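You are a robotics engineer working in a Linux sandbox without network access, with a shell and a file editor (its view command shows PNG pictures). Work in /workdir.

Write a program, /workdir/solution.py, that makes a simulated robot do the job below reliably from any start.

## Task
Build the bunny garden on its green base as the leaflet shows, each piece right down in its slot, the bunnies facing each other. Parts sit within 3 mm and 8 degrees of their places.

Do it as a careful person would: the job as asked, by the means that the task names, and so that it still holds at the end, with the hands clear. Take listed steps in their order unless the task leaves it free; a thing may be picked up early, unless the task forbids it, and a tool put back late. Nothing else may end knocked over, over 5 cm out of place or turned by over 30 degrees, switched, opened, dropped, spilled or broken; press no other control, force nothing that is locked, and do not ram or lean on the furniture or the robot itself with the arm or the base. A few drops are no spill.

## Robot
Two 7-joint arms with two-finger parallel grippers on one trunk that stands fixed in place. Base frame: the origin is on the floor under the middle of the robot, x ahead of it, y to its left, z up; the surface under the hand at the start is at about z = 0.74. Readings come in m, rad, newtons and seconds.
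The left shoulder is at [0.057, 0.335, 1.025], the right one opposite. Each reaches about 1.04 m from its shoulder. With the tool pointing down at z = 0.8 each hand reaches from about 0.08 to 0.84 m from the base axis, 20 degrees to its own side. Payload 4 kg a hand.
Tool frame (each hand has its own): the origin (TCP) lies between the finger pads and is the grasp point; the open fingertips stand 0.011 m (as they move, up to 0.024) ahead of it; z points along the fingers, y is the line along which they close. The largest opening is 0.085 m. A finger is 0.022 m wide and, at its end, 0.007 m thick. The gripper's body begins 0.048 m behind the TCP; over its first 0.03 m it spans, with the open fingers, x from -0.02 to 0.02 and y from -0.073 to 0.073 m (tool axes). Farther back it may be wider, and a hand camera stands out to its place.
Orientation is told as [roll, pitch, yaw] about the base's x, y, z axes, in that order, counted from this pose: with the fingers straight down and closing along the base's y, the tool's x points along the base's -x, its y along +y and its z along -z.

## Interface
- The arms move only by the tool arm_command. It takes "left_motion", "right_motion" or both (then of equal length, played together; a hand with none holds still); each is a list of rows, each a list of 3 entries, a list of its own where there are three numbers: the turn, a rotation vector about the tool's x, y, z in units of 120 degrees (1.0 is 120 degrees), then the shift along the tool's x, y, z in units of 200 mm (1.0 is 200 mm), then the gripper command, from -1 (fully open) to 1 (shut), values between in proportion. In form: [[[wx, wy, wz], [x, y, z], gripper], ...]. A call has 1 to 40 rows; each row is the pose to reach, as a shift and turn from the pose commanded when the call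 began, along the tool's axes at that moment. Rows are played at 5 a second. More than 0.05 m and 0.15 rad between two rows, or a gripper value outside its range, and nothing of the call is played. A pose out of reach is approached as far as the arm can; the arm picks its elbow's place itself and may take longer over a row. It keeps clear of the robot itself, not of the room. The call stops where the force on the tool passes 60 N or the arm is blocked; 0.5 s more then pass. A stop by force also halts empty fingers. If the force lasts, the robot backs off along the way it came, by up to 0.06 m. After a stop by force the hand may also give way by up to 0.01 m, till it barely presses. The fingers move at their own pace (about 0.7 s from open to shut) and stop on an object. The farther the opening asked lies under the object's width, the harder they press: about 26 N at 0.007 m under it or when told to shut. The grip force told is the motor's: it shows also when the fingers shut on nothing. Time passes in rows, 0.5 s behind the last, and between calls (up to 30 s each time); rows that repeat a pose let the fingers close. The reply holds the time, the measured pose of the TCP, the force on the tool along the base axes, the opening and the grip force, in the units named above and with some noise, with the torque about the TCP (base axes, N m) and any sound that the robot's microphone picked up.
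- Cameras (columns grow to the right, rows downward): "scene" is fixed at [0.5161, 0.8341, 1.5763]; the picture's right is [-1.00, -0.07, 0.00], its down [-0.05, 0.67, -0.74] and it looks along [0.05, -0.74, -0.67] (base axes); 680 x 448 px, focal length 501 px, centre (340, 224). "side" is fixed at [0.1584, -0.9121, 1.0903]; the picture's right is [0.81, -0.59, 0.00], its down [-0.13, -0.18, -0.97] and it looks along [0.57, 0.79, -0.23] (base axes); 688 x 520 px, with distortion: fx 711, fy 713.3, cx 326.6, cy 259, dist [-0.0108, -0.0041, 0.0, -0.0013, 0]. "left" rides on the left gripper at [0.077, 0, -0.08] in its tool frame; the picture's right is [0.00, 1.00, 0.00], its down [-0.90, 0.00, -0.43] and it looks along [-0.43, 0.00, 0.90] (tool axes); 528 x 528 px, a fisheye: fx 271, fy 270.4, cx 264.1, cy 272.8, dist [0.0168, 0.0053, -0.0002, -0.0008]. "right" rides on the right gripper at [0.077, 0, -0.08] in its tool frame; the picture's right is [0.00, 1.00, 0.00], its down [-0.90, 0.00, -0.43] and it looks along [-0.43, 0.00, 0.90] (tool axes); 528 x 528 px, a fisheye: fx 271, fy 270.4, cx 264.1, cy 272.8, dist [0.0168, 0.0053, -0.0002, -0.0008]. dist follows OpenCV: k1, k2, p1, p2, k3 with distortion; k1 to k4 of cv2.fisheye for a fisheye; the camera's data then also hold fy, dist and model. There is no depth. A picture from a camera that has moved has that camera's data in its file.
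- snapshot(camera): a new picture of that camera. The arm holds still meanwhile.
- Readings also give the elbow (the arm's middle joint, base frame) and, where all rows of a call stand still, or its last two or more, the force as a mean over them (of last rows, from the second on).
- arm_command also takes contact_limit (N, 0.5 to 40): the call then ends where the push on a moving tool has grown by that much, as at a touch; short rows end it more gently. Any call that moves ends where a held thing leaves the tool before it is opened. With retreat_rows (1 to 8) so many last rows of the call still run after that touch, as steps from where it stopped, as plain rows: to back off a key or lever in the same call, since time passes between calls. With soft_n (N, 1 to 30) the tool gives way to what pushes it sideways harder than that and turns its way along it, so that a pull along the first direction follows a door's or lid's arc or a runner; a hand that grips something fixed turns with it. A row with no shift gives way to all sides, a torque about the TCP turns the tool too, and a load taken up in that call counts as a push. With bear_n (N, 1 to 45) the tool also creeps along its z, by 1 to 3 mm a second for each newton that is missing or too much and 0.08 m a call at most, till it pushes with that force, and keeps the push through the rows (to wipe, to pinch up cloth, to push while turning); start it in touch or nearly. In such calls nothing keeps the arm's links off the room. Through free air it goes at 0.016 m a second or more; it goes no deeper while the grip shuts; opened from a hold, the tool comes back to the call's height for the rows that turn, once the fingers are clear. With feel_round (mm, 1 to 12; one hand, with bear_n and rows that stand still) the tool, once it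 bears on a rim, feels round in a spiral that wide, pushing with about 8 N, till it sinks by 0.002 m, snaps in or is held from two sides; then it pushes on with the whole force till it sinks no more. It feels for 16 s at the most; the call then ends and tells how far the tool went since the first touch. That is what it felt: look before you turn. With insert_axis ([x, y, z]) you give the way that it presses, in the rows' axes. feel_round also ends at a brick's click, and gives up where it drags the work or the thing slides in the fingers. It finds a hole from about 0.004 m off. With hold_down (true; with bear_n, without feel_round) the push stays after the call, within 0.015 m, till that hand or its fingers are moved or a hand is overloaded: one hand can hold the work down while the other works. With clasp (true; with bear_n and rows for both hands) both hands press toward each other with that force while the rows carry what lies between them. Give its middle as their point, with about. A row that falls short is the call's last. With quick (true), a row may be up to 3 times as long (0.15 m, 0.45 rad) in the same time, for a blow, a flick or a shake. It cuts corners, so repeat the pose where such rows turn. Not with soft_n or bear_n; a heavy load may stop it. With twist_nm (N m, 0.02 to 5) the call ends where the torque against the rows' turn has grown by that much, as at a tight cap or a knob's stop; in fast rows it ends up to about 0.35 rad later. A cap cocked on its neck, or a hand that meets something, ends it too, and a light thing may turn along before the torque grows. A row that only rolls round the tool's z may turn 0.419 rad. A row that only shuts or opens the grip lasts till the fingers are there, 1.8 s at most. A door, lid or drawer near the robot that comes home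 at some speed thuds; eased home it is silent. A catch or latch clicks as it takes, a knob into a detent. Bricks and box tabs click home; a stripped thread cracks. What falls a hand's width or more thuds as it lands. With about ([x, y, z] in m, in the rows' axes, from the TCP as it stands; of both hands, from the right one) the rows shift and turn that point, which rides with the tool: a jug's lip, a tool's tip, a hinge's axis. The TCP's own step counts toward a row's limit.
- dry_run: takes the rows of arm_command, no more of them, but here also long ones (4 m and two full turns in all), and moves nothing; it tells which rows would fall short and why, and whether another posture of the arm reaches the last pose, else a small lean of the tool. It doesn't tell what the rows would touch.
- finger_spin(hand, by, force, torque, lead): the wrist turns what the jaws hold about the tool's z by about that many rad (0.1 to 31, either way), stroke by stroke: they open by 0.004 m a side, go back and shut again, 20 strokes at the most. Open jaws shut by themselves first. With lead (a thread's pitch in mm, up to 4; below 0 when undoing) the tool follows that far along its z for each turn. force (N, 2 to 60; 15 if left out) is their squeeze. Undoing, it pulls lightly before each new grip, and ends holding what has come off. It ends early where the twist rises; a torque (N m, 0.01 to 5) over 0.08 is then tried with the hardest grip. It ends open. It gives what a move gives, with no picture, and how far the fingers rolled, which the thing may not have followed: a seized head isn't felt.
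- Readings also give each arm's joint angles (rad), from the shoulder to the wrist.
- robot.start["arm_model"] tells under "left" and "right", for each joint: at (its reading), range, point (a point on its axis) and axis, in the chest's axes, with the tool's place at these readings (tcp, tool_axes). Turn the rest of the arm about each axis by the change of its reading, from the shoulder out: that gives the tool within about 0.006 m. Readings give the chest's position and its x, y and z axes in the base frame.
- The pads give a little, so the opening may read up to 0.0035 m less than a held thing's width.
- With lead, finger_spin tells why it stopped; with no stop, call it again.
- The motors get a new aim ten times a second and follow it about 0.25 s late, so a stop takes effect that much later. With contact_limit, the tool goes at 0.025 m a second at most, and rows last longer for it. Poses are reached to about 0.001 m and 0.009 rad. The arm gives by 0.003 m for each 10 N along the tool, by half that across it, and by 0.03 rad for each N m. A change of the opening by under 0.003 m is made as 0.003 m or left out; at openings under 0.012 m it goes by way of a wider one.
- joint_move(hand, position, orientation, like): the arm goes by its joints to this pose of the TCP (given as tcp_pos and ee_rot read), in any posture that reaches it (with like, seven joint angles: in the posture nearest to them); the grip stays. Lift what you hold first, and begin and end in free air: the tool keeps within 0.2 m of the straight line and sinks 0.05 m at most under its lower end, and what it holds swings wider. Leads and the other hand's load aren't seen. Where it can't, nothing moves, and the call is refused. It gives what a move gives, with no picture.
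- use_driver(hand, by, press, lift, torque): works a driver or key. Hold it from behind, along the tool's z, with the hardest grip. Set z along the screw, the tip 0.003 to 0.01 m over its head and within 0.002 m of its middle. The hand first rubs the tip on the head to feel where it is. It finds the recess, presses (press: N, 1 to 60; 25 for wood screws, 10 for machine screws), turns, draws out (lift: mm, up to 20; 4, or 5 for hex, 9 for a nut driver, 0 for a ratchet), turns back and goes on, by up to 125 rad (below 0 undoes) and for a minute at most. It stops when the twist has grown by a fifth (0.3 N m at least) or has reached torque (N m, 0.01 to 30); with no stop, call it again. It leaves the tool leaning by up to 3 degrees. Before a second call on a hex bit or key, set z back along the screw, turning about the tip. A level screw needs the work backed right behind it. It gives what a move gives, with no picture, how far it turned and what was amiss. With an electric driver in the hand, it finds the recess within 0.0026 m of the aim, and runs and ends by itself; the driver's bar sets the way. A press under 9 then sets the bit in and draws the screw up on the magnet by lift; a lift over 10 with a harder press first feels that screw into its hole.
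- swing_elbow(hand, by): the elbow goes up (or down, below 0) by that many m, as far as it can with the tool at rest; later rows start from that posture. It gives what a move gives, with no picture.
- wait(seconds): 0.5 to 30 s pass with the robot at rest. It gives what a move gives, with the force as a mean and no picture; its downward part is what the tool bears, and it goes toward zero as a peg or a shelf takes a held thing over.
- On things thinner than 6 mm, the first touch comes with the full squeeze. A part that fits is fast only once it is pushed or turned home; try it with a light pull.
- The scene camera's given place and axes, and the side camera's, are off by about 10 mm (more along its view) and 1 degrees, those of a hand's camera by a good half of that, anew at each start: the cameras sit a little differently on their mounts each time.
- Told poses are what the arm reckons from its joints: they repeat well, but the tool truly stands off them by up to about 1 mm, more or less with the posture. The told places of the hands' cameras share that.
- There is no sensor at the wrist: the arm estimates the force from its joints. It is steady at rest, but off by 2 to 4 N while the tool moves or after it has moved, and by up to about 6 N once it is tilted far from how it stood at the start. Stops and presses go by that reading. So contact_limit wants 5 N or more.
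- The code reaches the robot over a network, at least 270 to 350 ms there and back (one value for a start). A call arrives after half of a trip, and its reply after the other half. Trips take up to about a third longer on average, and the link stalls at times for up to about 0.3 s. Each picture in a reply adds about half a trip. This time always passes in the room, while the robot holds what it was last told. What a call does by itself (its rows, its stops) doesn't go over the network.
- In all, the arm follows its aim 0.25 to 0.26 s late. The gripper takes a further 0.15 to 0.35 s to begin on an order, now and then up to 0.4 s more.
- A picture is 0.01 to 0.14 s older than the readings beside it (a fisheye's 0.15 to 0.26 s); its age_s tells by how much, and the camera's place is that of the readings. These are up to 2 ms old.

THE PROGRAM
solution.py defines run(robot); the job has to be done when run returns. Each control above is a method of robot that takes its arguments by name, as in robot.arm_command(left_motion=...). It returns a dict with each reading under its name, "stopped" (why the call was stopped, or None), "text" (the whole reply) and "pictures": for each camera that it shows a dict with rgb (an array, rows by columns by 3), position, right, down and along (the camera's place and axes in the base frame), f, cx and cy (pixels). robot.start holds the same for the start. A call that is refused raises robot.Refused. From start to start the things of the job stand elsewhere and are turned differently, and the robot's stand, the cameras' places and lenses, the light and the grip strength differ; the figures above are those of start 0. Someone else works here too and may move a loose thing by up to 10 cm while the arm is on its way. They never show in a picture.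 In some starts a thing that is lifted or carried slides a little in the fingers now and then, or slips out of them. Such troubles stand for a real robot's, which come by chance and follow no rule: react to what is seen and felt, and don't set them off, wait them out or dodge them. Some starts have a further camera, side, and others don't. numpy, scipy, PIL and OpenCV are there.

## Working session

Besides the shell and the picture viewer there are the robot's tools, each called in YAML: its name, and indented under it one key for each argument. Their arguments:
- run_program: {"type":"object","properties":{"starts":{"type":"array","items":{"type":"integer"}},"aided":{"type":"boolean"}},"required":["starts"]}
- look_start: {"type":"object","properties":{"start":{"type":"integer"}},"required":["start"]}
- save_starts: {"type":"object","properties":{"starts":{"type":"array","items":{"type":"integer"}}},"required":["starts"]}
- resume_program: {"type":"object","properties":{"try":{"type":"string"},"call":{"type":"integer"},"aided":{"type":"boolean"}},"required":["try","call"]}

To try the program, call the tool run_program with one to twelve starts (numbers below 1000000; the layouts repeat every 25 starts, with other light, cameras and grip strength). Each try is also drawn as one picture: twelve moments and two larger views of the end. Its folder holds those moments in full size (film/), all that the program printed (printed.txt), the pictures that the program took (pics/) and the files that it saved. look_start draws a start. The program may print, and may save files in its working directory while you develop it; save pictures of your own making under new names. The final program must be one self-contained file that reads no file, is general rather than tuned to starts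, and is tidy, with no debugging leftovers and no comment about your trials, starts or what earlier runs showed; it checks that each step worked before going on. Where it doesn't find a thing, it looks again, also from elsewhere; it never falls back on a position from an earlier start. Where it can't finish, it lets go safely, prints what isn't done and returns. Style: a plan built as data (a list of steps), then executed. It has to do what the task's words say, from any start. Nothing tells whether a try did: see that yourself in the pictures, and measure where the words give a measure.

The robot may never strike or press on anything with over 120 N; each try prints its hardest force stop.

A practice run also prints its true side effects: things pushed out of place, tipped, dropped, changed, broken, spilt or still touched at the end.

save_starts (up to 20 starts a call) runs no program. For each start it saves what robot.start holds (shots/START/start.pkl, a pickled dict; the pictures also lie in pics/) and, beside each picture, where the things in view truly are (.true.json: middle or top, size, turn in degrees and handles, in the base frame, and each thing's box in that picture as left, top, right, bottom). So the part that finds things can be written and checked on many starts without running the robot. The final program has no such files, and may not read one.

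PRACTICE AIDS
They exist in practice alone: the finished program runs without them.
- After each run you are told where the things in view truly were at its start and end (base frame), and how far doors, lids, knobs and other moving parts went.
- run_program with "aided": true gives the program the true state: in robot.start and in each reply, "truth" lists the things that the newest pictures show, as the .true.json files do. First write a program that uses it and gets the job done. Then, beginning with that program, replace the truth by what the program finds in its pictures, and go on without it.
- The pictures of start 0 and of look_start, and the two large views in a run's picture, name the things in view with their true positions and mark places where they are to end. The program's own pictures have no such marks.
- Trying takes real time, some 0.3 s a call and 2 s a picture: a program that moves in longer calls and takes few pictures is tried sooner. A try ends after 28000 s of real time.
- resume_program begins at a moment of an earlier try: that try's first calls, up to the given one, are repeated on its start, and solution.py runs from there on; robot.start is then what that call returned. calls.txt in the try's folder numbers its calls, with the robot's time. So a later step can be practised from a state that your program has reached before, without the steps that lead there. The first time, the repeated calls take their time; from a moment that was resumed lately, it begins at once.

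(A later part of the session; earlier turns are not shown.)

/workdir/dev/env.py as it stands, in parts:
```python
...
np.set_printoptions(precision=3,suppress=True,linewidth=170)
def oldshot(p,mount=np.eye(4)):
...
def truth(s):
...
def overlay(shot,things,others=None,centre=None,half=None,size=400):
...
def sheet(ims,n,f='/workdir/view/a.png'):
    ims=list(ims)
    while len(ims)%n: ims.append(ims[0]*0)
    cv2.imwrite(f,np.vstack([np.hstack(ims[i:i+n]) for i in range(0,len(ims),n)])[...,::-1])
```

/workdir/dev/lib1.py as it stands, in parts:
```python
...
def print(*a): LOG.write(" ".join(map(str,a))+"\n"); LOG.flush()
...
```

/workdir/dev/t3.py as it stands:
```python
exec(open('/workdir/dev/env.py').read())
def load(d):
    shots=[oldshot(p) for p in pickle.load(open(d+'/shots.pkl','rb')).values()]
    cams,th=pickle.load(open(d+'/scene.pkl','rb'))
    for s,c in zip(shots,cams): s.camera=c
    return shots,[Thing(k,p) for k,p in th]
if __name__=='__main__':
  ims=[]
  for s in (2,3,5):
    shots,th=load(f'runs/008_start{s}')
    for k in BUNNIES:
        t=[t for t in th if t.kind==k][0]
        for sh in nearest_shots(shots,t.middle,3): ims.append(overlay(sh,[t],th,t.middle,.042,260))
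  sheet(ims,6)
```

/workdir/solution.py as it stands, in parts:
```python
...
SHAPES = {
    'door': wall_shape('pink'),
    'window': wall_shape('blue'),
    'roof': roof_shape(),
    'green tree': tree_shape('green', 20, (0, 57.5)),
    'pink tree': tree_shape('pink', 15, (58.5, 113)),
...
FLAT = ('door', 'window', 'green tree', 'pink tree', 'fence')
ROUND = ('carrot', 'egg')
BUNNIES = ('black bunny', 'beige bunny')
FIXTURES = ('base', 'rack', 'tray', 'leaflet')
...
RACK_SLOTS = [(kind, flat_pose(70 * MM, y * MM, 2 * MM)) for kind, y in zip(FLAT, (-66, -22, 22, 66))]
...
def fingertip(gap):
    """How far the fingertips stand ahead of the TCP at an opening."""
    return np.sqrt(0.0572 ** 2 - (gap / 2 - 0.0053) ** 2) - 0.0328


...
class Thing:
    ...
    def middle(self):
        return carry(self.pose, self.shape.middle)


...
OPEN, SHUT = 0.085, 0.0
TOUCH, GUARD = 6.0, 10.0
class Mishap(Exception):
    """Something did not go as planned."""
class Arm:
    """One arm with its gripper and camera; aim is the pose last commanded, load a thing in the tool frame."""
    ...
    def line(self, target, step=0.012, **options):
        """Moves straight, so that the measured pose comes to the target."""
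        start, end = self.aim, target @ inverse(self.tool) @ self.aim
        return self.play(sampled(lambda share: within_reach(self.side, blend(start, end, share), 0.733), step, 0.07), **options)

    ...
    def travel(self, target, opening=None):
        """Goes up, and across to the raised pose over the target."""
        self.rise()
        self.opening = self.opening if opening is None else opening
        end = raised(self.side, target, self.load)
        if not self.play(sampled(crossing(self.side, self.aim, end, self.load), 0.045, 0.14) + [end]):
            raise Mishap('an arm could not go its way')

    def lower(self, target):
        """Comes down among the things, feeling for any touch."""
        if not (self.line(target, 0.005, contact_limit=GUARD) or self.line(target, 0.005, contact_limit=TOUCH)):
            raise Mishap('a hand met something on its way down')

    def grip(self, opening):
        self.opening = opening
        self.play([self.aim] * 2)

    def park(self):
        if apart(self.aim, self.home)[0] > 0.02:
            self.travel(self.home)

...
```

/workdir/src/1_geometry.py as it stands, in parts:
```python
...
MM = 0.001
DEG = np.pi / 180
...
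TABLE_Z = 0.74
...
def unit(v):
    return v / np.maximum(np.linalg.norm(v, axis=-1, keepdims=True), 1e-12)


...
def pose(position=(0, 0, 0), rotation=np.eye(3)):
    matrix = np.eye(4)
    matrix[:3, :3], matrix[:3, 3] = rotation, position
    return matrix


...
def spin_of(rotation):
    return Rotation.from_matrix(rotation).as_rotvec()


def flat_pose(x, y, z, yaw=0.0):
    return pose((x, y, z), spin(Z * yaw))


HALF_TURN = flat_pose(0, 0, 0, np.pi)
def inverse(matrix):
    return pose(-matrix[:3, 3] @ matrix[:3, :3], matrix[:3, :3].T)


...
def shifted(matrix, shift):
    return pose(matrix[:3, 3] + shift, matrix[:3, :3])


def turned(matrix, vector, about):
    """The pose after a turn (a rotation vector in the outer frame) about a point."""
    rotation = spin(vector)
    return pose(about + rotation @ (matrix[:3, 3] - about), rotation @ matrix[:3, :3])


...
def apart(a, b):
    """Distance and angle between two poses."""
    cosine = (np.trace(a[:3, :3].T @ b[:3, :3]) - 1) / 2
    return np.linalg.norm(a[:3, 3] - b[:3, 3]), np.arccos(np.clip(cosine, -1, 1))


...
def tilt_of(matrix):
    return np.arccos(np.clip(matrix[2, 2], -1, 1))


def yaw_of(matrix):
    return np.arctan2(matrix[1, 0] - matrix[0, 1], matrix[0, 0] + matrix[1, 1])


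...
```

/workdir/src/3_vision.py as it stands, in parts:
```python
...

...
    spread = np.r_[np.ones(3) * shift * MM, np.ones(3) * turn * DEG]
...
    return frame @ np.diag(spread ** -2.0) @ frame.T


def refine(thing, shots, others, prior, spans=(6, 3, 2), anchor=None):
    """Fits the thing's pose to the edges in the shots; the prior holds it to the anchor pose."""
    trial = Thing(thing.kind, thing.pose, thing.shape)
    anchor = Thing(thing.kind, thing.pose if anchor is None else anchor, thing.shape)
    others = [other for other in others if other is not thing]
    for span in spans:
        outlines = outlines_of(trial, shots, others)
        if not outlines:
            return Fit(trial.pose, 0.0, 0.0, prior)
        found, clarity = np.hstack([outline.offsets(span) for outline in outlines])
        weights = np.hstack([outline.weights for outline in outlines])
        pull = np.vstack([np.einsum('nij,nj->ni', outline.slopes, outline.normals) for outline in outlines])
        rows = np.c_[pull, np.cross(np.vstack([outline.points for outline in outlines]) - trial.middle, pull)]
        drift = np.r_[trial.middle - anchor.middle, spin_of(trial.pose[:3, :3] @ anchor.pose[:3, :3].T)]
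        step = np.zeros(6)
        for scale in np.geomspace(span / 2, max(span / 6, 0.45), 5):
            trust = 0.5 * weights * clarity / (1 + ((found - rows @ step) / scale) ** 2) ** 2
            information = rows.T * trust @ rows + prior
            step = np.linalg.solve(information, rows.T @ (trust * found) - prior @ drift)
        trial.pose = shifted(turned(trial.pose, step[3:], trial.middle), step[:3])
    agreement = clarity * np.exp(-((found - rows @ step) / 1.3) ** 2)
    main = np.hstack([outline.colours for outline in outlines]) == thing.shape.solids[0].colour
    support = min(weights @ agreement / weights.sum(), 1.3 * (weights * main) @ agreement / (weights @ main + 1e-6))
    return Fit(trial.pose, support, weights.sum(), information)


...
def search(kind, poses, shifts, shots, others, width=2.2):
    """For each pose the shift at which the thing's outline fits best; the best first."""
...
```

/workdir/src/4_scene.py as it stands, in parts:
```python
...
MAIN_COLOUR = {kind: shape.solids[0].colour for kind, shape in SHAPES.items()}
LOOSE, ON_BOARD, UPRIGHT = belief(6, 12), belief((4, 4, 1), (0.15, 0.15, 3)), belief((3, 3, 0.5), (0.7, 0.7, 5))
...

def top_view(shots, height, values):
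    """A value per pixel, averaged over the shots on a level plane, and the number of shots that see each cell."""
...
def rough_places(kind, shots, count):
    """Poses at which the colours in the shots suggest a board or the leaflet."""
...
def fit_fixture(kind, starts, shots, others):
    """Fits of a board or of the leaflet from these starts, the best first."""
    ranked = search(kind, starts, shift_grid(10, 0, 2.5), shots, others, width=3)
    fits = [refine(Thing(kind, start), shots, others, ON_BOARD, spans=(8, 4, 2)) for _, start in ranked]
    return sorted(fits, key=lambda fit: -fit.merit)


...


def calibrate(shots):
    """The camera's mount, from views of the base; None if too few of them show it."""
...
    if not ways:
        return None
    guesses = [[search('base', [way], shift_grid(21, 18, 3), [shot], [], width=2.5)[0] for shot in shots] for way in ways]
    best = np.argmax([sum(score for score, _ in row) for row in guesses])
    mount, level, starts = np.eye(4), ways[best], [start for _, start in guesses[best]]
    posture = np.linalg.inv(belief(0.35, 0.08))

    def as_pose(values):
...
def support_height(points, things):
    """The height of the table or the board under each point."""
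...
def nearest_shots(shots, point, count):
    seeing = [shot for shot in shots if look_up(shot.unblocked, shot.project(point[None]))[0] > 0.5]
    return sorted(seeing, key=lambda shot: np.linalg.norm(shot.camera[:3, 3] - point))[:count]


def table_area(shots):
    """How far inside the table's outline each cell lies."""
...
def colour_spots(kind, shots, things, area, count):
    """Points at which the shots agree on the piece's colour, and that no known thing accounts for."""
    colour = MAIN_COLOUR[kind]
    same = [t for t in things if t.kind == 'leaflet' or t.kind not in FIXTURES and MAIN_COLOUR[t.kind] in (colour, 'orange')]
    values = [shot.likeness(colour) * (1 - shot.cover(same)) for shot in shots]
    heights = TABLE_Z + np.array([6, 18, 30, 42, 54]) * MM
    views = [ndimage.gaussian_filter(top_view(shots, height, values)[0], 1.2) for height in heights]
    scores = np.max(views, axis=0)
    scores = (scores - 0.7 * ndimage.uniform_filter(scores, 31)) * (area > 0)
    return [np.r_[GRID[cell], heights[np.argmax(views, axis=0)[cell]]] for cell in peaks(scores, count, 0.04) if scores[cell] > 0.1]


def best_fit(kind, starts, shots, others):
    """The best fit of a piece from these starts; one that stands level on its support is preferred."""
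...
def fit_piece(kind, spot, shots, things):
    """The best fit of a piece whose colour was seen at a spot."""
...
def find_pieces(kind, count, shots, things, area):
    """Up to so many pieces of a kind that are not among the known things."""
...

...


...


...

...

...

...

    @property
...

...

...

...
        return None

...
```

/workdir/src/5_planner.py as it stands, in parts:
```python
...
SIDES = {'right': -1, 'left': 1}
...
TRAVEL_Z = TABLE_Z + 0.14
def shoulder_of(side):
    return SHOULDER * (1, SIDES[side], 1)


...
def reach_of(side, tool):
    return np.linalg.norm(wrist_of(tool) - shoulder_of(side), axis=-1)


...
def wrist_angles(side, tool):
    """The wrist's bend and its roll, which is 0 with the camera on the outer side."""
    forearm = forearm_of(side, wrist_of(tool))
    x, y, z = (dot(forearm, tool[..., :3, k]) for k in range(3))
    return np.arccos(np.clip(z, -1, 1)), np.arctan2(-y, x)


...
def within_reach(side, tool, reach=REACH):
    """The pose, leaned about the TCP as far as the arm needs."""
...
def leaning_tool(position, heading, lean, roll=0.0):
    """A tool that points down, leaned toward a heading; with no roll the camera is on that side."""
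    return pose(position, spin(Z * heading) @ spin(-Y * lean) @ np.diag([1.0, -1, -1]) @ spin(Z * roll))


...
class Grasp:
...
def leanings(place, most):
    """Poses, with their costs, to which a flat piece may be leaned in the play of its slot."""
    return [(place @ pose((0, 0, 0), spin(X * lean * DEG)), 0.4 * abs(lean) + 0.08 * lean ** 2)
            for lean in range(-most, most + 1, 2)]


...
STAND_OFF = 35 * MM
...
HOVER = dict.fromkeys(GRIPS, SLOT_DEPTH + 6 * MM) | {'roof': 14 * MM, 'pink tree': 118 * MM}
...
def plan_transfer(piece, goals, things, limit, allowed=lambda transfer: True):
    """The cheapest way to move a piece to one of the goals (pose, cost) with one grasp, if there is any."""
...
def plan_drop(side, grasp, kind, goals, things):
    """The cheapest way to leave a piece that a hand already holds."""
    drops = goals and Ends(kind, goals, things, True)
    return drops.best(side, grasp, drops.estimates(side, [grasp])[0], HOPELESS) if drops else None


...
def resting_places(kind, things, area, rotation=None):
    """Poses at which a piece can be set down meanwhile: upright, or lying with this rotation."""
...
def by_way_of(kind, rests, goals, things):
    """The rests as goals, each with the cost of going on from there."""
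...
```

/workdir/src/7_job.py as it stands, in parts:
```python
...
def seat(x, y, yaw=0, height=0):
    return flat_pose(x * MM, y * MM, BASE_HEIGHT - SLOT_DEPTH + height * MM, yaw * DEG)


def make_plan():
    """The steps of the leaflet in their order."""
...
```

```bash
cd /workdir && python3 - <<'E'
s=open('src/3_vision.py').read()
a=s.index("def belief("); b=s.index("def refine(")
s=s[:a]+'''def belief(shift, turn, axes=np.eye(3), pivot=np.zeros(3)):
    """The information matrix for these spreads (mm, degrees) along and about the axes, at a pivot off the middle."""
    spread = np.r_[np.ones(3) * shift * MM, np.ones(3) * turn * DEG]
    frame = np.block([[axes, np.zeros((3, 3))], [np.cross(pivot, axes.T).T, axes]])
    return frame @ np.diag(spread ** -2.0) @ frame.T


'''+s[b:]
open('src/3_vision.py','w').write(s)

s=open('src/4_scene.py').read()
a=s.index("def find_base("); b=s.index("def calibrate(")
s=s[:a]+'''def both_ways(poses):
    return [start @ way for start in poses for way in (np.eye(4), HALF_TURN)]


'''+s[b:]
s=s.replace("ways = [start @ way for start in rough_places('base', shots, 1) for way in (np.eye(4), HALF_TURN)]","ways = both_ways(rough_places('base', shots, 1))")
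a=s.index("def racked_pieces(")
s=s[:a]+'''def fit_in_slot(piece, shots, others):
    """Fits a piece whose foot is in a slot, where it may lean or stand too high."""
    turn = (2, 3, 2) if piece.kind == 'roof' else (4, 2, 1.5) if piece.kind in FLAT else (3, 3, 3)
    prior = belief((0.8, 0.8, 1.5), turn, piece.pose[:3, :3], piece.pose[:3, 3] - piece.middle)
    return refine(piece, shots, others, prior, spans=(5, 3, 2))


COUNTS = {kind: 4 if kind in ('fence', 'carrot') else 1 for kind in SHAPES}


class Scene:
    """What is known of the things on the table; seats are the kinds and poses of the places on the base."""

    def __init__(self, seats):
        self.seats, self.things, self.area, self.held = seats, [], None, None

    def all(self, *kinds):
        return [thing for thing in self.things if thing.kind in kinds]

    def one(self, kind):
        return next(iter(self.all(kind)), None)

    @property
    def pieces(self):
        return [thing for thing in self.things if thing.kind not in FIXTURES]

    def lacking(self, kind):
        return COUNTS[kind] - len(self.all(kind)) - (kind == self.held)

    def slots(self):
        boards = [(board, RACK_SLOTS if board.kind == 'rack' else self.seats) for board in self.all('rack', 'base')]
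        return [(kind, board.pose @ slot) for board, slots in boards for kind, slot in slots]

    def slot_under(self, piece):
        """The slot in which a piece stands, turned the way the piece is."""
        for kind, slot in self.slots():
            if (kind == piece.kind or kind in FLAT and piece.kind in FLAT) and apart(slot, piece.pose)[0] < 4 * MM:
                return slot @ flat_pose(0, 0, 0, np.pi * round(yaw_of(inverse(slot) @ piece.pose) / np.pi))
        return None

    def move_board(self, board, place):
        """Moves a board together with what is on it."""
        for piece in self.pieces:
            if support_height(piece.pose[None, :3, 3], [board])[0] > TABLE_Z:
                piece.pose = place @ inverse(board.pose) @ piece.pose
        board.pose = place

    def doubted(self, shot):
        """The things that a shot should show clearly, but doesn't."""
        near = [thing for thing in self.things if np.linalg.norm(thing.middle - shot.camera[:3, 3]) < 0.32 and thing.kind != 'leaflet']
        fits = [refine(thing, [shot], self.things, belief(1.2, 0.5 if thing.kind in FIXTURES else 3), spans=(4, 2)) for thing in near]
        log('   doubt', [(t.kind, round(f.support, 2), int(f.length)) for t, f in zip(near, fits) if f.support < 0.35 and f.length > 0])  # DEV
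        return [thing for thing, fit in zip(near, fits) if fit.support < GONE and fit.length > 3500 * thing.shape.radius]

    def update(self, shots):
        """Refits what the shots show, forgets what is gone, and looks for all that is lacking."""
        if self.area is None:
            self.area = table_area(shots)
        for board in self.all('base', 'rack', 'tray'):
            fit = fit_fixture(board.kind, [board.pose], shots, [thing for thing in self.things if thing is not board])[0]
            if fit.length > 1500 and fit.support < FOUND:
                self.things.remove(board)
            elif fit.length > 1500 and np.any(np.array(apart(fit.pose, board.pose)) > (1.5 * MM, DEG)):
                self.move_board(board, fit.pose)
        self.find_fixtures(shots)
        for piece in self.pieces:
            self.refit(piece, nearest_shots(shots, piece.middle, 4))
        self.fill_slots(shots)
        for kind in sorted(MAIN_COLOUR, key=lambda kind: -SHAPES[kind].radius):
            if kind not in FIXTURES and self.lacking(kind) > 0:
                self.things += find_pieces(kind, self.lacking(kind), shots, self.things, self.area)

    def refit(self, piece, shots):
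        others, slot = [thing for thing in self.things if thing is not piece], self.slot_under(piece)
        if len(shots) < 2 or all(np.linalg.norm(shot.camera[:3, 3] - piece.middle) > 0.36 for shot in shots):
            return
        fit = best_fit(piece.kind, [piece.pose], shots, others)
        if slot is not None:
            slotted = fit_in_slot(piece, shots, others)
            fit = slotted if slotted.support > 0.8 * fit.support else fit
        log('   refit', piece.kind, round(fit.support, 2), int(fit.length), np.round((fit.pose - piece.pose)[:3, 3] / MM, 1))  # DEV
        if fit.length > 5000 * piece.shape.radius:
            piece.pose = fit.pose
            if fit.support < FOUND:
                self.things.remove(piece)

    def find_fixtures(self, shots):
        for kind in ('base', 'leaflet', 'rack', 'tray'):
            if self.lacking(kind):
                starts = [start for start in rough_places(kind, shots, 3)
                          if all(apart(start, thing.pose)[0] > 0.12 for thing in self.all(*FIXTURES))]
                fits = fit_fixture(kind, both_ways(starts) if kind in ('base', 'rack') else starts, shots, self.things)
                found = [Thing(kind, fit.pose) for fit in fits if fit.support > FOUND and fit.length > 1000]
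                if kind == 'rack' and any(self.lacking(flat) for flat in FLAT):
                    found.sort(key=lambda rack: -self.filling(rack, shots))
                self.things += found[:1]

    def filling(self, rack, shots):
        pieces = [Thing(kind, rack.pose @ slot) for kind, slot in RACK_SLOTS]
        return sum(refine(piece, nearest_shots(shots, piece.middle, 3), [rack, *pieces], belief(1, 2), spans=(3,)).support
                   for piece in pieces)

    def fill_slots(self, shots):
        guesses = [Thing(kind, slot) for kind, slot in self.slots() if self.lacking(kind)]
        guesses = [guess for guess in guesses if all(np.linalg.norm(guess.middle - piece.middle) > 12 * MM
                                                     for piece in self.all(guess.kind))]
        for hiding in (guesses, []):
            for guess in guesses:
                if self.lacking(guess.kind) and guess not in self.things:
                    fit = fit_in_slot(guess, nearest_shots(shots, guess.middle, 4), self.things + hiding)
                    if fit.support > FOUND and fit.length > 5000 * guess.shape.radius:
                        guess.pose = fit.pose
                        self.things.append(guess)
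'''
s=s.replace("FOUND, SURE = 0.3, 0.5","GONE, FOUND, SURE = 0.2, 0.3, 0.5")
open('src/4_scene.py','w').write(s)
E
cat >> src/7_job.py <<'E'


# TCP, heading, lean and roll of the left hand's views; the right hand's are their mirror image.
SURVEY = [((0.62, 0.44, 0.96), 0, 15, 0), ((0.54, 0.27, 0.96), 0, 22, 0), ((0.64, 0.17, 0.96), -15, 15, 60),
          ((0.62, 0.06, 0.92), -30, 12, 90), ((0.57, -0.02, 0.92), -30, 15, 0), ((0.60, 0.02, 0.92), -30, 12, -90),
          ((0.62, 0.27, 0.97), 0, 15, -70)]
SURVEY_SHIFTS = [(0, 0, 0), (0.03, 0.08, -0.01), (-0.07, -0.05, 0.03)]
# Offsets (mm, in the piece's frame) that are tried in turn when a piece lands on the rim of its slot.
NUDGES = [(0, 0), (0.8, 0), (-0.8, 0), (0, 0.8), (0, -0.8), (1.6, 0), (-1.6, 0)]
MOST_MOVES = 7


def error_from(seat_pose, piece):
    """How far a piece is off a seat, and by what angle, taking its symmetry into account."""
    relative = inverse(seat_pose) @ piece.pose
    yaw = yaw_of(relative)
    like = yaw if piece.kind in ROUND else 0 if piece.kind in BUNNIES else np.pi * round(yaw / np.pi)
    return apart(flat_pose(0, 0, 0, like), relative)


class Builder:
    """Carries out the steps with both arms."""

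    def __init__(self, robot, plan):
        self.plan, self.arms = plan, {side: Arm(robot, side) for side in SIDES}
        self.scene = Scene([(step.kind, step.seat) for step in plan])
        self.arm, self.surveys, self.calibrated, self.focus = self.arms['right'], 0, set(), None

    def use(self, side):
        """Takes the other arm out of the way."""
        for arm in self.arms.values():
            if arm.side != side:
                arm.park()
        self.arm = self.arms[side]
        return self.arm

    # ------------------------------------------------------------ looking

    def survey(self):
        """Looks over the whole table with both hands, each time from other places."""
        shots, shift = [], SURVEY_SHIFTS[self.surveys % len(SURVEY_SHIFTS)]
        self.surveys += 1
        for side, sign in SIDES.items():
            arm, own = self.use(side), []
            for position, heading, lean, roll in SURVEY:
                view = leaning_tool(np.add(position, shift) * (1, sign, 1), sign * heading * DEG, lean * DEG, sign * roll * DEG)
                arm.travel(view, None if arm.load else OPEN)
                own.append(arm.look())
            mount = None if side in self.calibrated else calibrate(own)
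            if mount is not None:
                arm.mount = mount
                self.calibrated.add(side)
                log('mount', side, np.round(mount[:3, 3] / MM, 1), np.round(spin_of(mount[:3, :3]) * 1000, 1))  # DEV
            shots += own if side in self.calibrated else []
        if shots:
            self.scene.update(shots)
        log_scene(self)  # DEV

    def look_around(self, point):
        """Looks at a point from three sides."""
        side = self.arm.side if self.arm.load or point[1] * SIDES[self.arm.side] > -0.08 else 'left' if point[1] > 0 else 'right'
        arm, shots = self.use(side), []
        way = unit((point - shoulder_of(side)) * (1, 1, 0))
        position = np.r_[(point - 0.03 * way)[:2], TRAVEL_Z + 0.03]
        position[0] = np.clip(position[0], 0.5, 0.72)
        for roll in np.array([-80, 0, 80]) * DEG * (1 if wrist_angles(side, arm.aim)[1] < 0 else -1):
            arm.travel(leaning_tool(position, np.arctan2(way[1], way[0]), 10 * DEG, roll), None if arm.load else OPEN)
            shots.append(arm.look())
        self.scene.update(shots)
        log_scene(self)  # DEV

    def take_stock(self):
        """Looks again where something went wrong, and farther afield while anything is lacking."""
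        if self.focus is not None:
            self.look_around(self.focus)
        self.focus = None
        for _ in SURVEY_SHIFTS:
            if len(self.calibrated) < 2 or any(self.scene.lacking(kind) for kind in COUNTS if kind not in FIXTURES[1:]):
                self.survey()

    def checked_look(self):
        """A picture that shows everything where it is thought to be."""
        shot = self.arm.look()
        doubted = [thing for thing in self.scene.doubted(shot) if thing not in self.trusted]
        if doubted:
            self.focus, self.trusted = doubted[0].middle, self.trusted + doubted
            raise Mishap(f'the {doubted[0].kind} is not where it was')
        return shot

    # ------------------------------------------------------------ planning

    def seated(self, step):
        """The piece that sits in a step's seat as it should."""
        base = self.scene.one('base')
        for piece in self.scene.all(step.kind) if base else ():
            distance, angle = error_from(base.pose @ step.seat, piece)
            if distance < 2.7 * MM and angle < 6 * DEG:
                return piece
        return None

    def candidates(self, step):
        """The pieces that may go into a seat: the one that is in the way there, else all that are free."""
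        place = self.scene.one('base').pose @ step.seat
        free = [piece for piece in self.scene.all(step.kind) if all(self.seated(other) is not piece for other in self.plan)]
        return [piece for piece in free if np.linalg.norm(piece.middle - Thing(step.kind, place).middle) < 0.03] or free

    def destinations(self, step, piece):
        """Lists of goals for a piece, from its seat to ever longer detours."""
        kind, others = step.kind, [thing for thing in self.scene.things if thing is not piece]
        goals = leanings(self.scene.one('base').pose @ step.seat, 4 if kind in FLAT and kind != 'pink tree' else 0)
        yield goals
        upright = by_way_of(kind, resting_places(kind, others, self.scene.area), goals, others)
        yield upright
        if tilt_of(piece.pose) > 30 * DEG:
            yield by_way_of(kind, resting_places(kind, others, self.scene.area, piece.pose[:3, :3]), goals + upright, others)

    def choose_transfer(self, step):
        best, limit, pieces = None, HOPELESS, self.candidates(step)
        for lists in zip(*[self.destinations(step, piece) for piece in pieces]):
            for piece, goals in zip(pieces, lists):
                transfer = plan_transfer(piece, goals, self.scene.things, limit)
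                if transfer:
                    best, limit = (transfer, goals), transfer.cost - 0.2
            if limit < EASY:
                break
        if best is None:
            raise Mishap(f'no way was found to take the {step.kind}')
        return best

    def choose_drop(self, step, goals):
        arm = self.arm
        held = Thing(step.kind, arm.tool @ arm.load.pose)
        for options in chain([goals], self.destinations(step, held)):
            drop = plan_drop(arm.side, arm.grasp, step.kind, options, self.scene.things)
            if drop:
                return drop
        raise Mishap(f'no way was found to set the {step.kind} down')

    # ------------------------------------------------------------ moving pieces

    def pick(self, transfer):
        arm, piece, pick, width = self.use(transfer.side), transfer.piece, transfer.pick, transfer.grasp.width
        log('PICK', piece.kind, describe(transfer))  # DEV
        self.focus = piece.middle
        outside = within_reach(arm.side, shifted(pick.tool, STAND_OFF * pick.away))
        arm.travel(outside, pick.opening)
        shots = [self.checked_look()]
        arm.lower(outside)
        shots.append(arm.look())
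        standing = tilt_of(piece.pose) < 4 * DEG
        fit = refine(piece, shots, self.scene.things, belief((2.5, 2.5, 0.7), (2, 2, 5)) if standing else belief(2, 4))
        shift = Thing(piece.kind, fit.pose).middle - piece.middle
        turn = spin_of(fit.pose[:3, :3] @ piece.pose[:3, :3].T) * (Z if standing else 1)
        log('   seen', round(fit.support, 2), int(fit.length), np.round(shift / MM, 1), np.round(turn / DEG, 1), versus(piece.kind, fit.pose))  # DEV
        if fit.support < GONE or np.linalg.norm(shift) > 5 * MM or np.linalg.norm(turn) > 10 * DEG:
            raise Mishap(f'the {piece.kind} is not where it was')
        tool = shifted(turned(pick.tool, turn, piece.middle), shift)
        arm.line(shifted(tool, 0.7 * STAND_OFF * pick.away))
        arm.line(tool, 0.004, contact_limit=TOUCH)
        missed = apart(arm.tool, tool)[0] > 3 * MM
        if not missed:
            arm.grip(SHUT)
            missed = not -4 * MM < arm.gap - width < 2.5 * MM
        if missed:
            arm.grip(pick.opening)
            arm.line(outside, 0.008)
            raise Mishap(f'the fingers did not get hold of the {piece.kind}')
        self.scene.things.remove(piece)
        arm.grasp, arm.load, self.scene.held = transfer.grasp, Thing(piece.kind, inverse(transfer.grasp.tool)), piece.kind
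        arm.line(shifted(arm.tool, 0.02 * (pick.place[:3, 2] if piece.kind in FLAT and standing else Z)), 0.006)
        arm.rise()

    def fit_load(self, shot, spread):
        """Where the held piece is in the hand; it can only slide along the pads and turn between them."""
        arm = self.arm
        held = Thing(arm.load.kind, shot.tool @ arm.load.pose)
        stiff = 2.5 if held.kind in ROUND else 0.7
        prior = belief((spread, 0.5, spread), (stiff, 2 * spread, stiff), shot.tool[:3, :3], shot.tool[:3, 3] - held.middle)
        return refine(held, [shot], self.scene.things, prior, spans=(2 + 2 * spread, 3, 2))

    def check_load(self, shot):
        """Tells whether the piece still is where it was in the hand, and else notes its new place."""
        arm = self.arm
        fit, held = self.fit_load(shot, 1), shot.tool @ arm.load.pose
        log('   load', round(fit.support, 2), int(fit.length), in_hand(arm, shot, fit))  # DEV
        if fit.support > SURE:
            return True
        tcp, (x, y, z) = shot.tool[:3, 3], shot.tool[:3, :3].T
        shifts = np.array([a * x + b * z for a, b in product(np.arange(-12, 12.1, 1.5) * MM, repeat=2)])
        starts = [turned(held, y * angle * DEG, tcp) for angle in range(-40, 41, 5)]
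        before, best = arm.load.pose, fit
        for _, start in search(arm.load.kind, starts, shifts, [shot], self.scene.things)[:4]:
            arm.load.pose = inverse(shot.tool) @ start
            best = max(best, self.fit_load(shot, 3), key=lambda fit: fit.support)
        slid = best.support > max(fit.support + 0.12, FOUND)
        log('   slid?', slid, round(best.support, 2), in_hand(arm, shot, best))  # DEV
        arm.load.pose = inverse(shot.tool) @ best.pose if slid else before
        arm.grasp = Grasp(inverse(arm.load.pose), arm.grasp.width, 0)
        return not slid

    def line_up(self, shot, holder, place):
        """The tool pose, by one picture, at which the held piece comes to its place on a board."""
        arm = self.arm
        load = self.fit_load(shot, 1)
        held = load.pose if load.support > GONE else shot.tool @ arm.load.pose
        if holder:
            fit = refine(holder, [shot], self.scene.things + [Thing(arm.load.kind, held)], belief((2, 2, 0.5), (0.2, 0.2, 1)), spans=(6, 3, 2))
            log('   holder', round(fit.support, 2), int(fit.length), np.round((fit.pose - holder.pose)[:3, 3] / MM, 1), versus(holder.kind, fit.pose))  # DEV
            if fit.support < GONE:
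                raise Mishap(f'the {holder.kind} is not where it was')
            place = fit.pose @ inverse(holder.pose) @ place
        log('   held', round(load.support, 2), int(load.length), in_hand(arm, shot, load), versus(arm.load.kind, held))  # DEV
        return place @ inverse(held) @ shot.tool

    def insert(self, drop, holder):
        """Lines the piece up over its slot and lowers it; tells whether it went in."""
        arm, kind = self.arm, self.arm.load.kind
        up = drop.place[:3, 2] if holder else Z
        tool = drop.place @ arm.grasp.tool
        rise = drop.tool[2, 3] - tool[2, 3]
        hover = max(HOVER[kind] if holder else 8 * MM, rise + 8 * MM) * up
        arm.lower(shifted(tool, hover))
        for nudge in NUDGES if holder else NUDGES[:1]:
            for _ in range(3):
                shot = arm.look()
                if not self.check_load(shot):
                    return False
                tool = shifted(self.line_up(shot, holder, drop.place), drop.place[:3, :2] @ nudge * MM)
                off = apart(shifted(tool, hover), shot.tool)
                log('   off', np.round((shifted(tool, hover) - shot.tool)[:3, 3] / MM, 1), round(off[1] / DEG, 1))  # DEV
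                arm.line(shifted(tool, hover))
                if off[0] < 2 * MM and off[1] < 2.5 * DEG:
                    break
            arm.line(shifted(tool, (rise - 0.6 * MM * (rise == 0)) * up), 0.003, contact_limit=TOUCH)
            short = arm.tool[2, 3] - tool[2, 3] - rise
            log('   short %.1f rise %.1f' % (short / MM, rise / MM))  # DEV
            if short < (1.5 * MM if rise > 2 * MM else 2.5 * MM) or not holder:
                return True
            arm.line(shifted(tool, hover), 0.005)
        raise Mishap(f'the {kind} does not go into its slot')

    def put(self, step, goals):
        arm, scene = self.arm, self.scene
        for _ in range(4):
            drop = self.choose_drop(step, goals)
            log('DROP', step.name, describe(drop))  # DEV
            arm.travel(drop.tool)
            self.focus, piece = drop.place[:3, 3], Thing(step.kind, drop.place)
            slotted = scene.slot_under(piece) is not None
            holder = min(scene.all('base', 'rack'), key=lambda board: apart(board.pose, drop.place)[0]) if slotted else None
            if self.check_load(self.checked_look()) and self.insert(drop, holder):
                break
        else:
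            raise Mishap(f'the {step.kind} keeps sliding in the fingers')
        arm.load = scene.held = None
        arm.grip(drop.opening)
        arm.line(shifted(arm.tool, STAND_OFF * drop.away), 0.007)
        arm.rise()
        piece.pose = scene.slot_under(piece) if slotted else piece.pose
        scene.things.append(piece)
        fit = fit_in_slot(piece, [self.checked_look()], scene.things)
        distance, angle = apart(fit.pose, piece.pose)
        log('   placed', round(fit.support, 2), int(fit.length), np.round((fit.pose - piece.pose)[:3, 3] / MM, 1), round(angle / DEG, 1), versus(piece.kind, piece.pose))  # DEV
        if fit.support < FOUND or distance > 2.2 * MM or angle > 4.5 * DEG:
            raise Mishap(f'the {step.kind} may not stand as it should')
        self.focus = None

    def advance(self, step):
        """Brings a step's piece one move nearer to its seat."""
        goals = []
        try:
            if not self.arm.load:
                transfer, goals = self.choose_transfer(step)
                self.pick(transfer)
            self.put(step, goals)
            self.trusted = []
        except Mishap as mishap:
            print(f'{step.name}: {mishap}')
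            log('MISHAP', step.name, mishap)  # DEV
            if self.scene.held and not self.arm.load:
                self.focus, self.scene.held = self.arm.tool[:3, 3], None
            self.take_stock()

    def build(self):
        """Works through the steps, goes back to any that came undone, and gives those that are left."""
        self.trusted = []
        self.take_stock()
        moves = dict.fromkeys(self.plan, 0)
        checked = False
        while True:
            step = next((step for step in self.plan if not self.seated(step) and moves[step] < MOST_MOVES), None)
            if step:
                moves[step] += 1
                self.advance(step)
                checked = False
            elif checked:
                return [step for step in self.plan if not self.seated(step)]
            else:
                self.focus, checked = self.scene.one('base').middle, True
                self.take_stock()

    def finish(self):
        for arm in self.arms.values():
            arm.park()


def run(robot):
    start_log(robot)  # DEV
    builder = Builder(robot, make_plan())
    left = builder.build()
    builder.finish()
    print('Not done: ' + ', '.join(step.name for step in left) if left else 'The bunny garden is built.')
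E
sed -i 's/^from itertools import product/from itertools import chain, product/' src/1_geometry.py
sed -i 's/^STAND_OFF, HOPELESS, DETOUR = 35 \* MM, 30.0, 3.0/STAND_OFF = 35 * MM\nDETOUR, EASY, HOPELESS = 3.0, 7.0, 30.0/' src/5_planner.py
cat > dev/tail.py <<'E'


# ================= development only
import pickle, time, os
LOG, NOW, TRUTH, METAS, CALLS = [None], [0.0], [[]], [], [0]
NAMES = {'garden base':'base','picket fence':'fence','hutch door wall':'door','hutch window wall':'window','hutch roof':'roof','green tree half':'green tree','pink tree half':'pink tree','wooden carrot':'carrot','black garden bunny':'black bunny','beige garden bunny':'beige bunny'}
np.set_printoptions(precision=3, suppress=True, linewidth=200)
def log(*a):
    if LOG[0]: LOG[0].write('%4d %5.0f ' % (CALLS[0], NOW[0]) + ' '.join(map(str, a)).replace('np.float64', '').replace('np.float32', '') + '\n'); LOG[0].flush()
def start_log(robot):
    LOG[0] = open('log.txt', 'w'); meta = open('meta.pkl', 'wb')
    command, snapshot = robot.arm_command, robot.snapshot
    def arm_command(**k):
        r = command(**k); NOW[0] = r['t']; CALLS[0] += 1
        extra = [l for l in r['text'].split('\n') if l and not l.startswith(('t:', 'left_', 'right_', 'chest', 'truth'))]
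        side = 'left' if 'left_motion' in k else 'right'
        if extra and (not r['stopped'] or 'force on the tool changed' not in r['stopped']): log('   ~', side, str(extra)[:260])
        elif extra: log('   ~ touch', r[side + '_contact_force'])
        return r
    def snap(**k):
        r = snapshot(**k); TRUTH[0] = r.get('truth') or []; CALLS[0] += 1
        return r
    robot.arm_command, robot.snapshot = arm_command, snap
    look, play = Arm.look, Arm.play
    def looked(self):
        s = look(self); b = BUILDER[0]
        pickle.dump(dict(call=CALLS[0], side=self.side, lens={k: v for k, v in s.lens.items() if k != 'rgb'}, tool=s.tool, gap=self.gap, mount=self.mount,
                         load=self.load and (self.load.kind, self.load.pose), truth=TRUTH[0], things=[(t.kind, t.pose) for t in b.scene.things], q=self.reading[self.side + '_joint angles']), meta); meta.flush()
        return s
    def played(self, poses, **k):
        ok = play(self, poses, **k)
        if not ok and 'contact_limit' not in k: log('   ~ short', self.side, np.round((self.tool - poses[-1])[:3, 3] / MM, 1), round(apart(self.tool, poses[-1])[1] / DEG, 1), self.reading[self.side + '_joint angles'], np.round(wrist_angles(self.side, poses[-1]), 2), round(reach_of(self.side, poses[-1]), 3))
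        return ok
    Arm.look, Arm.play = looked, played
    init = Builder.__init__
    def inited(self, *a): BUILDER[0] = self; init(self, *a)
    Builder.__init__ = inited
BUILDER = [None]
def true_things(truth):
    out = []
    for t in (truth.get('things', []) if isinstance(truth, dict) else truth):
        if t.get('name') in NAMES: out.append((NAMES[t['name']], np.array(t['centre']), t['yaw'], t.get('tilt', 0)))
    return out
def versus(kind, place):
    m = Thing(kind, place).middle; c = [t for t in true_things(TRUTH[0]) if t[0] == kind]
    if not c: return ''
    t = min(c, key=lambda t: np.linalg.norm(t[1] - m)); per = 360 if kind in BUNNIES + ('base',) else 180
    return '| vs truth %s y%.0f t%.0f/%d' % (np.round((m - t[1]) / MM, 1), 0 if kind in ROUND else (yaw_of(place) / DEG - t[2] + per / 2) % per - per / 2, tilt_of(place) / DEG, t[3])
def in_hand(arm, shot, fit):
    p = inverse(shot.tool) @ fit.pose
    return '%s %s' % (np.round((p - arm.load.pose)[:3, 3] / MM, 1), np.round(spin_of(p[:3, :3] @ arm.load.pose[:3, :3].T) / DEG, 1))
def describe(x):
    if isinstance(x, Transfer):
        g = x.grasp.tool; tip = g[:3, 3] + fingertip(x.grasp.width) * g[:3, 2]
        return '%s cost %.1f w%.0f tip %s lean %.0f | pick %s q %s r %.3f | drop %.1f q %s r %.3f' % (x.side, x.cost, x.grasp.width / MM, np.round(tip / MM), np.arccos(-g[2, 2]) / DEG, describe(x.pick), np.round(wrist_angles(x.side, x.pick.tool), 1), reach_of(x.side, x.pick.tool), x.drop.cost, np.round(wrist_angles(x.side, x.drop.tool), 1), reach_of(x.side, x.drop.tool))
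    return '%.1f at %s tilt %.0f open %.0f %s' % (x.cost, np.round(x.place[:3, 3], 3), tilt_of(x.place) / DEG, x.opening / MM, 'up' if x.away is Z else 'back')
def log_scene(b):
    log('scene lacks', {k: b.scene.lacking(k) for k in COUNTS if b.scene.lacking(k)}, 'seated', ''.join('X' if b.seated(s) else '.' for s in b.plan))
E
cat > build.sh <<'E'
#!/bin/bash
# build.sh [final]
cd /workdir
if [ "$1" = final ]; then cat src/[0-9]*.py | grep -v '# DEV$' > solution.py; else cat src/[0-9]*.py dev/tail.py > solution.py; fi
python3 -c "import ast;ast.parse(open('solution.py').read())" && wc -l solution.py
E
chmod +x build.sh; ./build.sh
sed -i "s#^np.set_printoptions#exec(open('/workdir/dev/tail.py').read())\nnp.set_printoptions#" dev/env.py
cat > dev/t7.py <<'E'
exec(open('/workdir/dev/t3.py').read().split("if __name__")[0])
LOG[0]=sys.stdout
class R: start=pickle.load(open('/workdir/shots/0/start.pkl','rb'))
for s in map(int,sys.argv[1:]):
    shots,_=load(f'runs/008_start{s}'); b=Builder(R,make_plan()); t0=time.time(); b.scene.update(shots); log_scene(b); print(time.time()-t0)
    for sh in shots[2:5]: b.scene.doubted(sh)
    for st in b.plan:
        t0=time.time(); tr,goals=b.choose_transfer(st); print(st.name,describe(tr),'%.1fs'%(time.time()-t0)); tr.piece.pose=b.scene.one('base').pose@st.seat
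E
python3 dev/t7.py 3
```

```text
1786 solution.py
   0     0 scene lacks {'roof': 1, 'fence': 1} seated ................
47.68150234222412
   0     0    doubt [('fence', (0.07), 137)]
   0     0    doubt []
   0     0    doubt []
door wall left cost 0.3 w6 tip [ 0.  0. 44.] lean 0 | pick 0.3 at [0.582 0.204 0.741] tilt 1 open 19 back q [0.9 1. ] r 0.542 | drop 0.0 q [1.3 0.9] r 0.681 0.6s
window wall right cost 1.6 w6 tip [22.  0. 22.] lean 45 | pick 0.5 at [0.626 0.207 0.741] tilt 0 open 18 back q [0.7 1.5] r 0.643 | drop 0.1 q [1.2 1.5] r 0.698 4.1sTraceback (most recent call last):
  File "/workdir/dev/t7.py", line 8, in <module>
    t0=time.time(); tr,goals=b.choose_transfer(st); print(st.name,describe(tr),'%.1fs'%(time.time()-t0)); tr.piece.pose=b.scene.one('base').pose@st.seat
                             ~~~~~~~~~~~~~~~~~^^^^
  File "/workdir/src/7_job.py", line 153, in choose_transfer
    raise Mishap(f'no way was found to take the {step.kind}')
Mishap: no way was found to take the roof
```

```bash
cd /workdir && wc -l src/*.py && cat > dev/t8.py <<'E'
exec(open('/workdir/dev/t3.py').read().split("if __name__")[0])
LOG[0]=sys.stdout
class R: start=pickle.load(open('/workdir/shots/0/start.pkl','rb'))
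shots,old=load(f'runs/008_start3'); b=Builder(R,make_plan()); sc=b.scene; t0=time.time()
sc.area=table_area(shots); sc.find_fixtures(shots); print([(t.kind,t.pose[:2,3],round(yaw_of(t.pose)/DEG)) for t in sc.things],time.time()-t0)
sc.fill_slots(shots); print([(t.kind,t.pose[:2,3]) for t in sc.pieces],time.time()-t0)
for k,sl in sc.slots()[:8]:
    g=Thing(k,sl); f=fit_in_slot(g,nearest_shots(shots,g.middle,4),[t for t in sc.things if apart(t.pose,sl)[0]>.01]); print(k,round(f.support,2),int(f.length))
print([t.middle for t in old if t.kind=='roof'],colour_spots('roof',shots,sc.things,sc.area,4))
sp=colour_spots('roof',shots,sc.things,sc.area,4)[0]; f=fit_piece('roof',sp,shots,sc.things); print(f.support,f.length,Thing('roof',f.pose).middle,tilt_of(f.pose)/DEG)
E
python3 dev/t8.py
```

```text
   99 src/1_geometry.py
  254 src/2_shapes.py
  243 src/3_vision.py
  317 src/4_scene.py
  387 src/5_planner.py
   90 src/6_arms.py
  338 src/7_job.py
 1728 total
[('base', array([0.678, 0.001]), -85), ('leaflet', array([ 0.833, -0.083]), 7), ('rack', array([0.645, 0.278]), -87), ('tray', array([ 0.677, -0.27 ]), 96)] 4.946173429489136
[('door', array([0.582, 0.204])), ('window', array([0.626, 0.207])), ('green tree', array([0.67 , 0.209])), ('pink tree', array([0.714, 0.211])), ('fence', array([0.576, 0.338])), ('fence', array([0.708, 0.345]))] 6.693495512008667
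door 0.0 690
window 0.0 698
roof 0.0 2310
green tree 0.02 1284
pink tree 0.0 948
egg 0.0 395
black bunny 0.09 795
beige bunny 0.01 852
[array([ 0.777, -0.334,  0.771])] [array([ 0.74 , -0.336,  0.758]), array([0.584, 0.18 , 0.758]), array([0.58 , 0.224, 0.758]), array([0.712, 0.212, 0.77 ])]
0.2101017548873504 1101.4218138526758 [ 0.764 -0.358  0.772] 5.909577443511828
```

```bash
cd /workdir && python3 - <<'E'
s=open('src/4_scene.py').read()
s=s.replace("""    views = [ndimage.gaussian_filter(top_view(shots, height, values)[0], 1.2) for height in heights]
""","""    blur = 1.2 if kind in ROUND + BUNNIES else 4
    views = [ndimage.gaussian_filter(top_view(shots, height, values)[0], blur) for height in heights]
""").replace("ndimage.uniform_filter(scores, 31))","ndimage.uniform_filter(scores, int(20 + 10 * blur)))")
open('src/4_scene.py','w').write(s)
E
cat > dev/t8.py <<'E'
exec(open('/workdir/dev/t3.py').read().split("if __name__")[0])
ims=[]
for s in (2,3,5):
    shots,old=load(f'runs/008_start{s}'); F=[t for t in old if t.kind=='fence']
    print([[round(float(fit_in_slot(g,[sh],old).support),2) for sh in nearest_shots(shots,g.middle,4)] for g in F],[round(float(fit_in_slot(g,nearest_shots(shots,g.middle,4),old).support),2) for g in F])
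    th=[t for t in old if t.kind!='roof']; print([np.round((p-[t for t in old if t.kind=='roof'][0].middle)/MM) for p in colour_spots('roof',shots,th,table_area(shots),2)])
    m=np.mean([f.middle for f in F],0)
    ims+=[overlay(sh,F,old,m,.11,390) for sh in nearest_shots(shots,m,4)]
sheet(ims[:8],4)
E
python3 dev/t8.py
```

```text
[[0.4, 0.34, 0.4, 0.41], [0.27, 0.39, 0.31, 0.65], [0.2, 0.21, 0.5, 0.47], [0.42, 0.33, 0.48, 0.53]] [0.39, 0.39, 0.34, 0.44]
[array([-18.,  13., -13.]), array([-138.,  545.,  -25.])]
[[0.33, 0.24, 0.3, 0.41], [0.21, 0.25, 0.29, 0.47], [0.15, 0.14, 0.42, 0.46], [0.34, 0.21, 0.4, 0.47]] [0.31, 0.3, 0.27, 0.35]
[array([-21.,  10., -13.]), array([-197.,  534.,  -25.])]
[[0.19, 0.22, 0.38, 0.52], [0.34, 0.35, 0.44, 0.51], [0.41, 0.43, 0.49, 0.51], [0.37, 0.46, 0.48, 0.47]] [0.32, 0.39, 0.45, 0.42]
[array([ 10.,  -8., -30.]), array([ 30., 544.,  -6.])]
```

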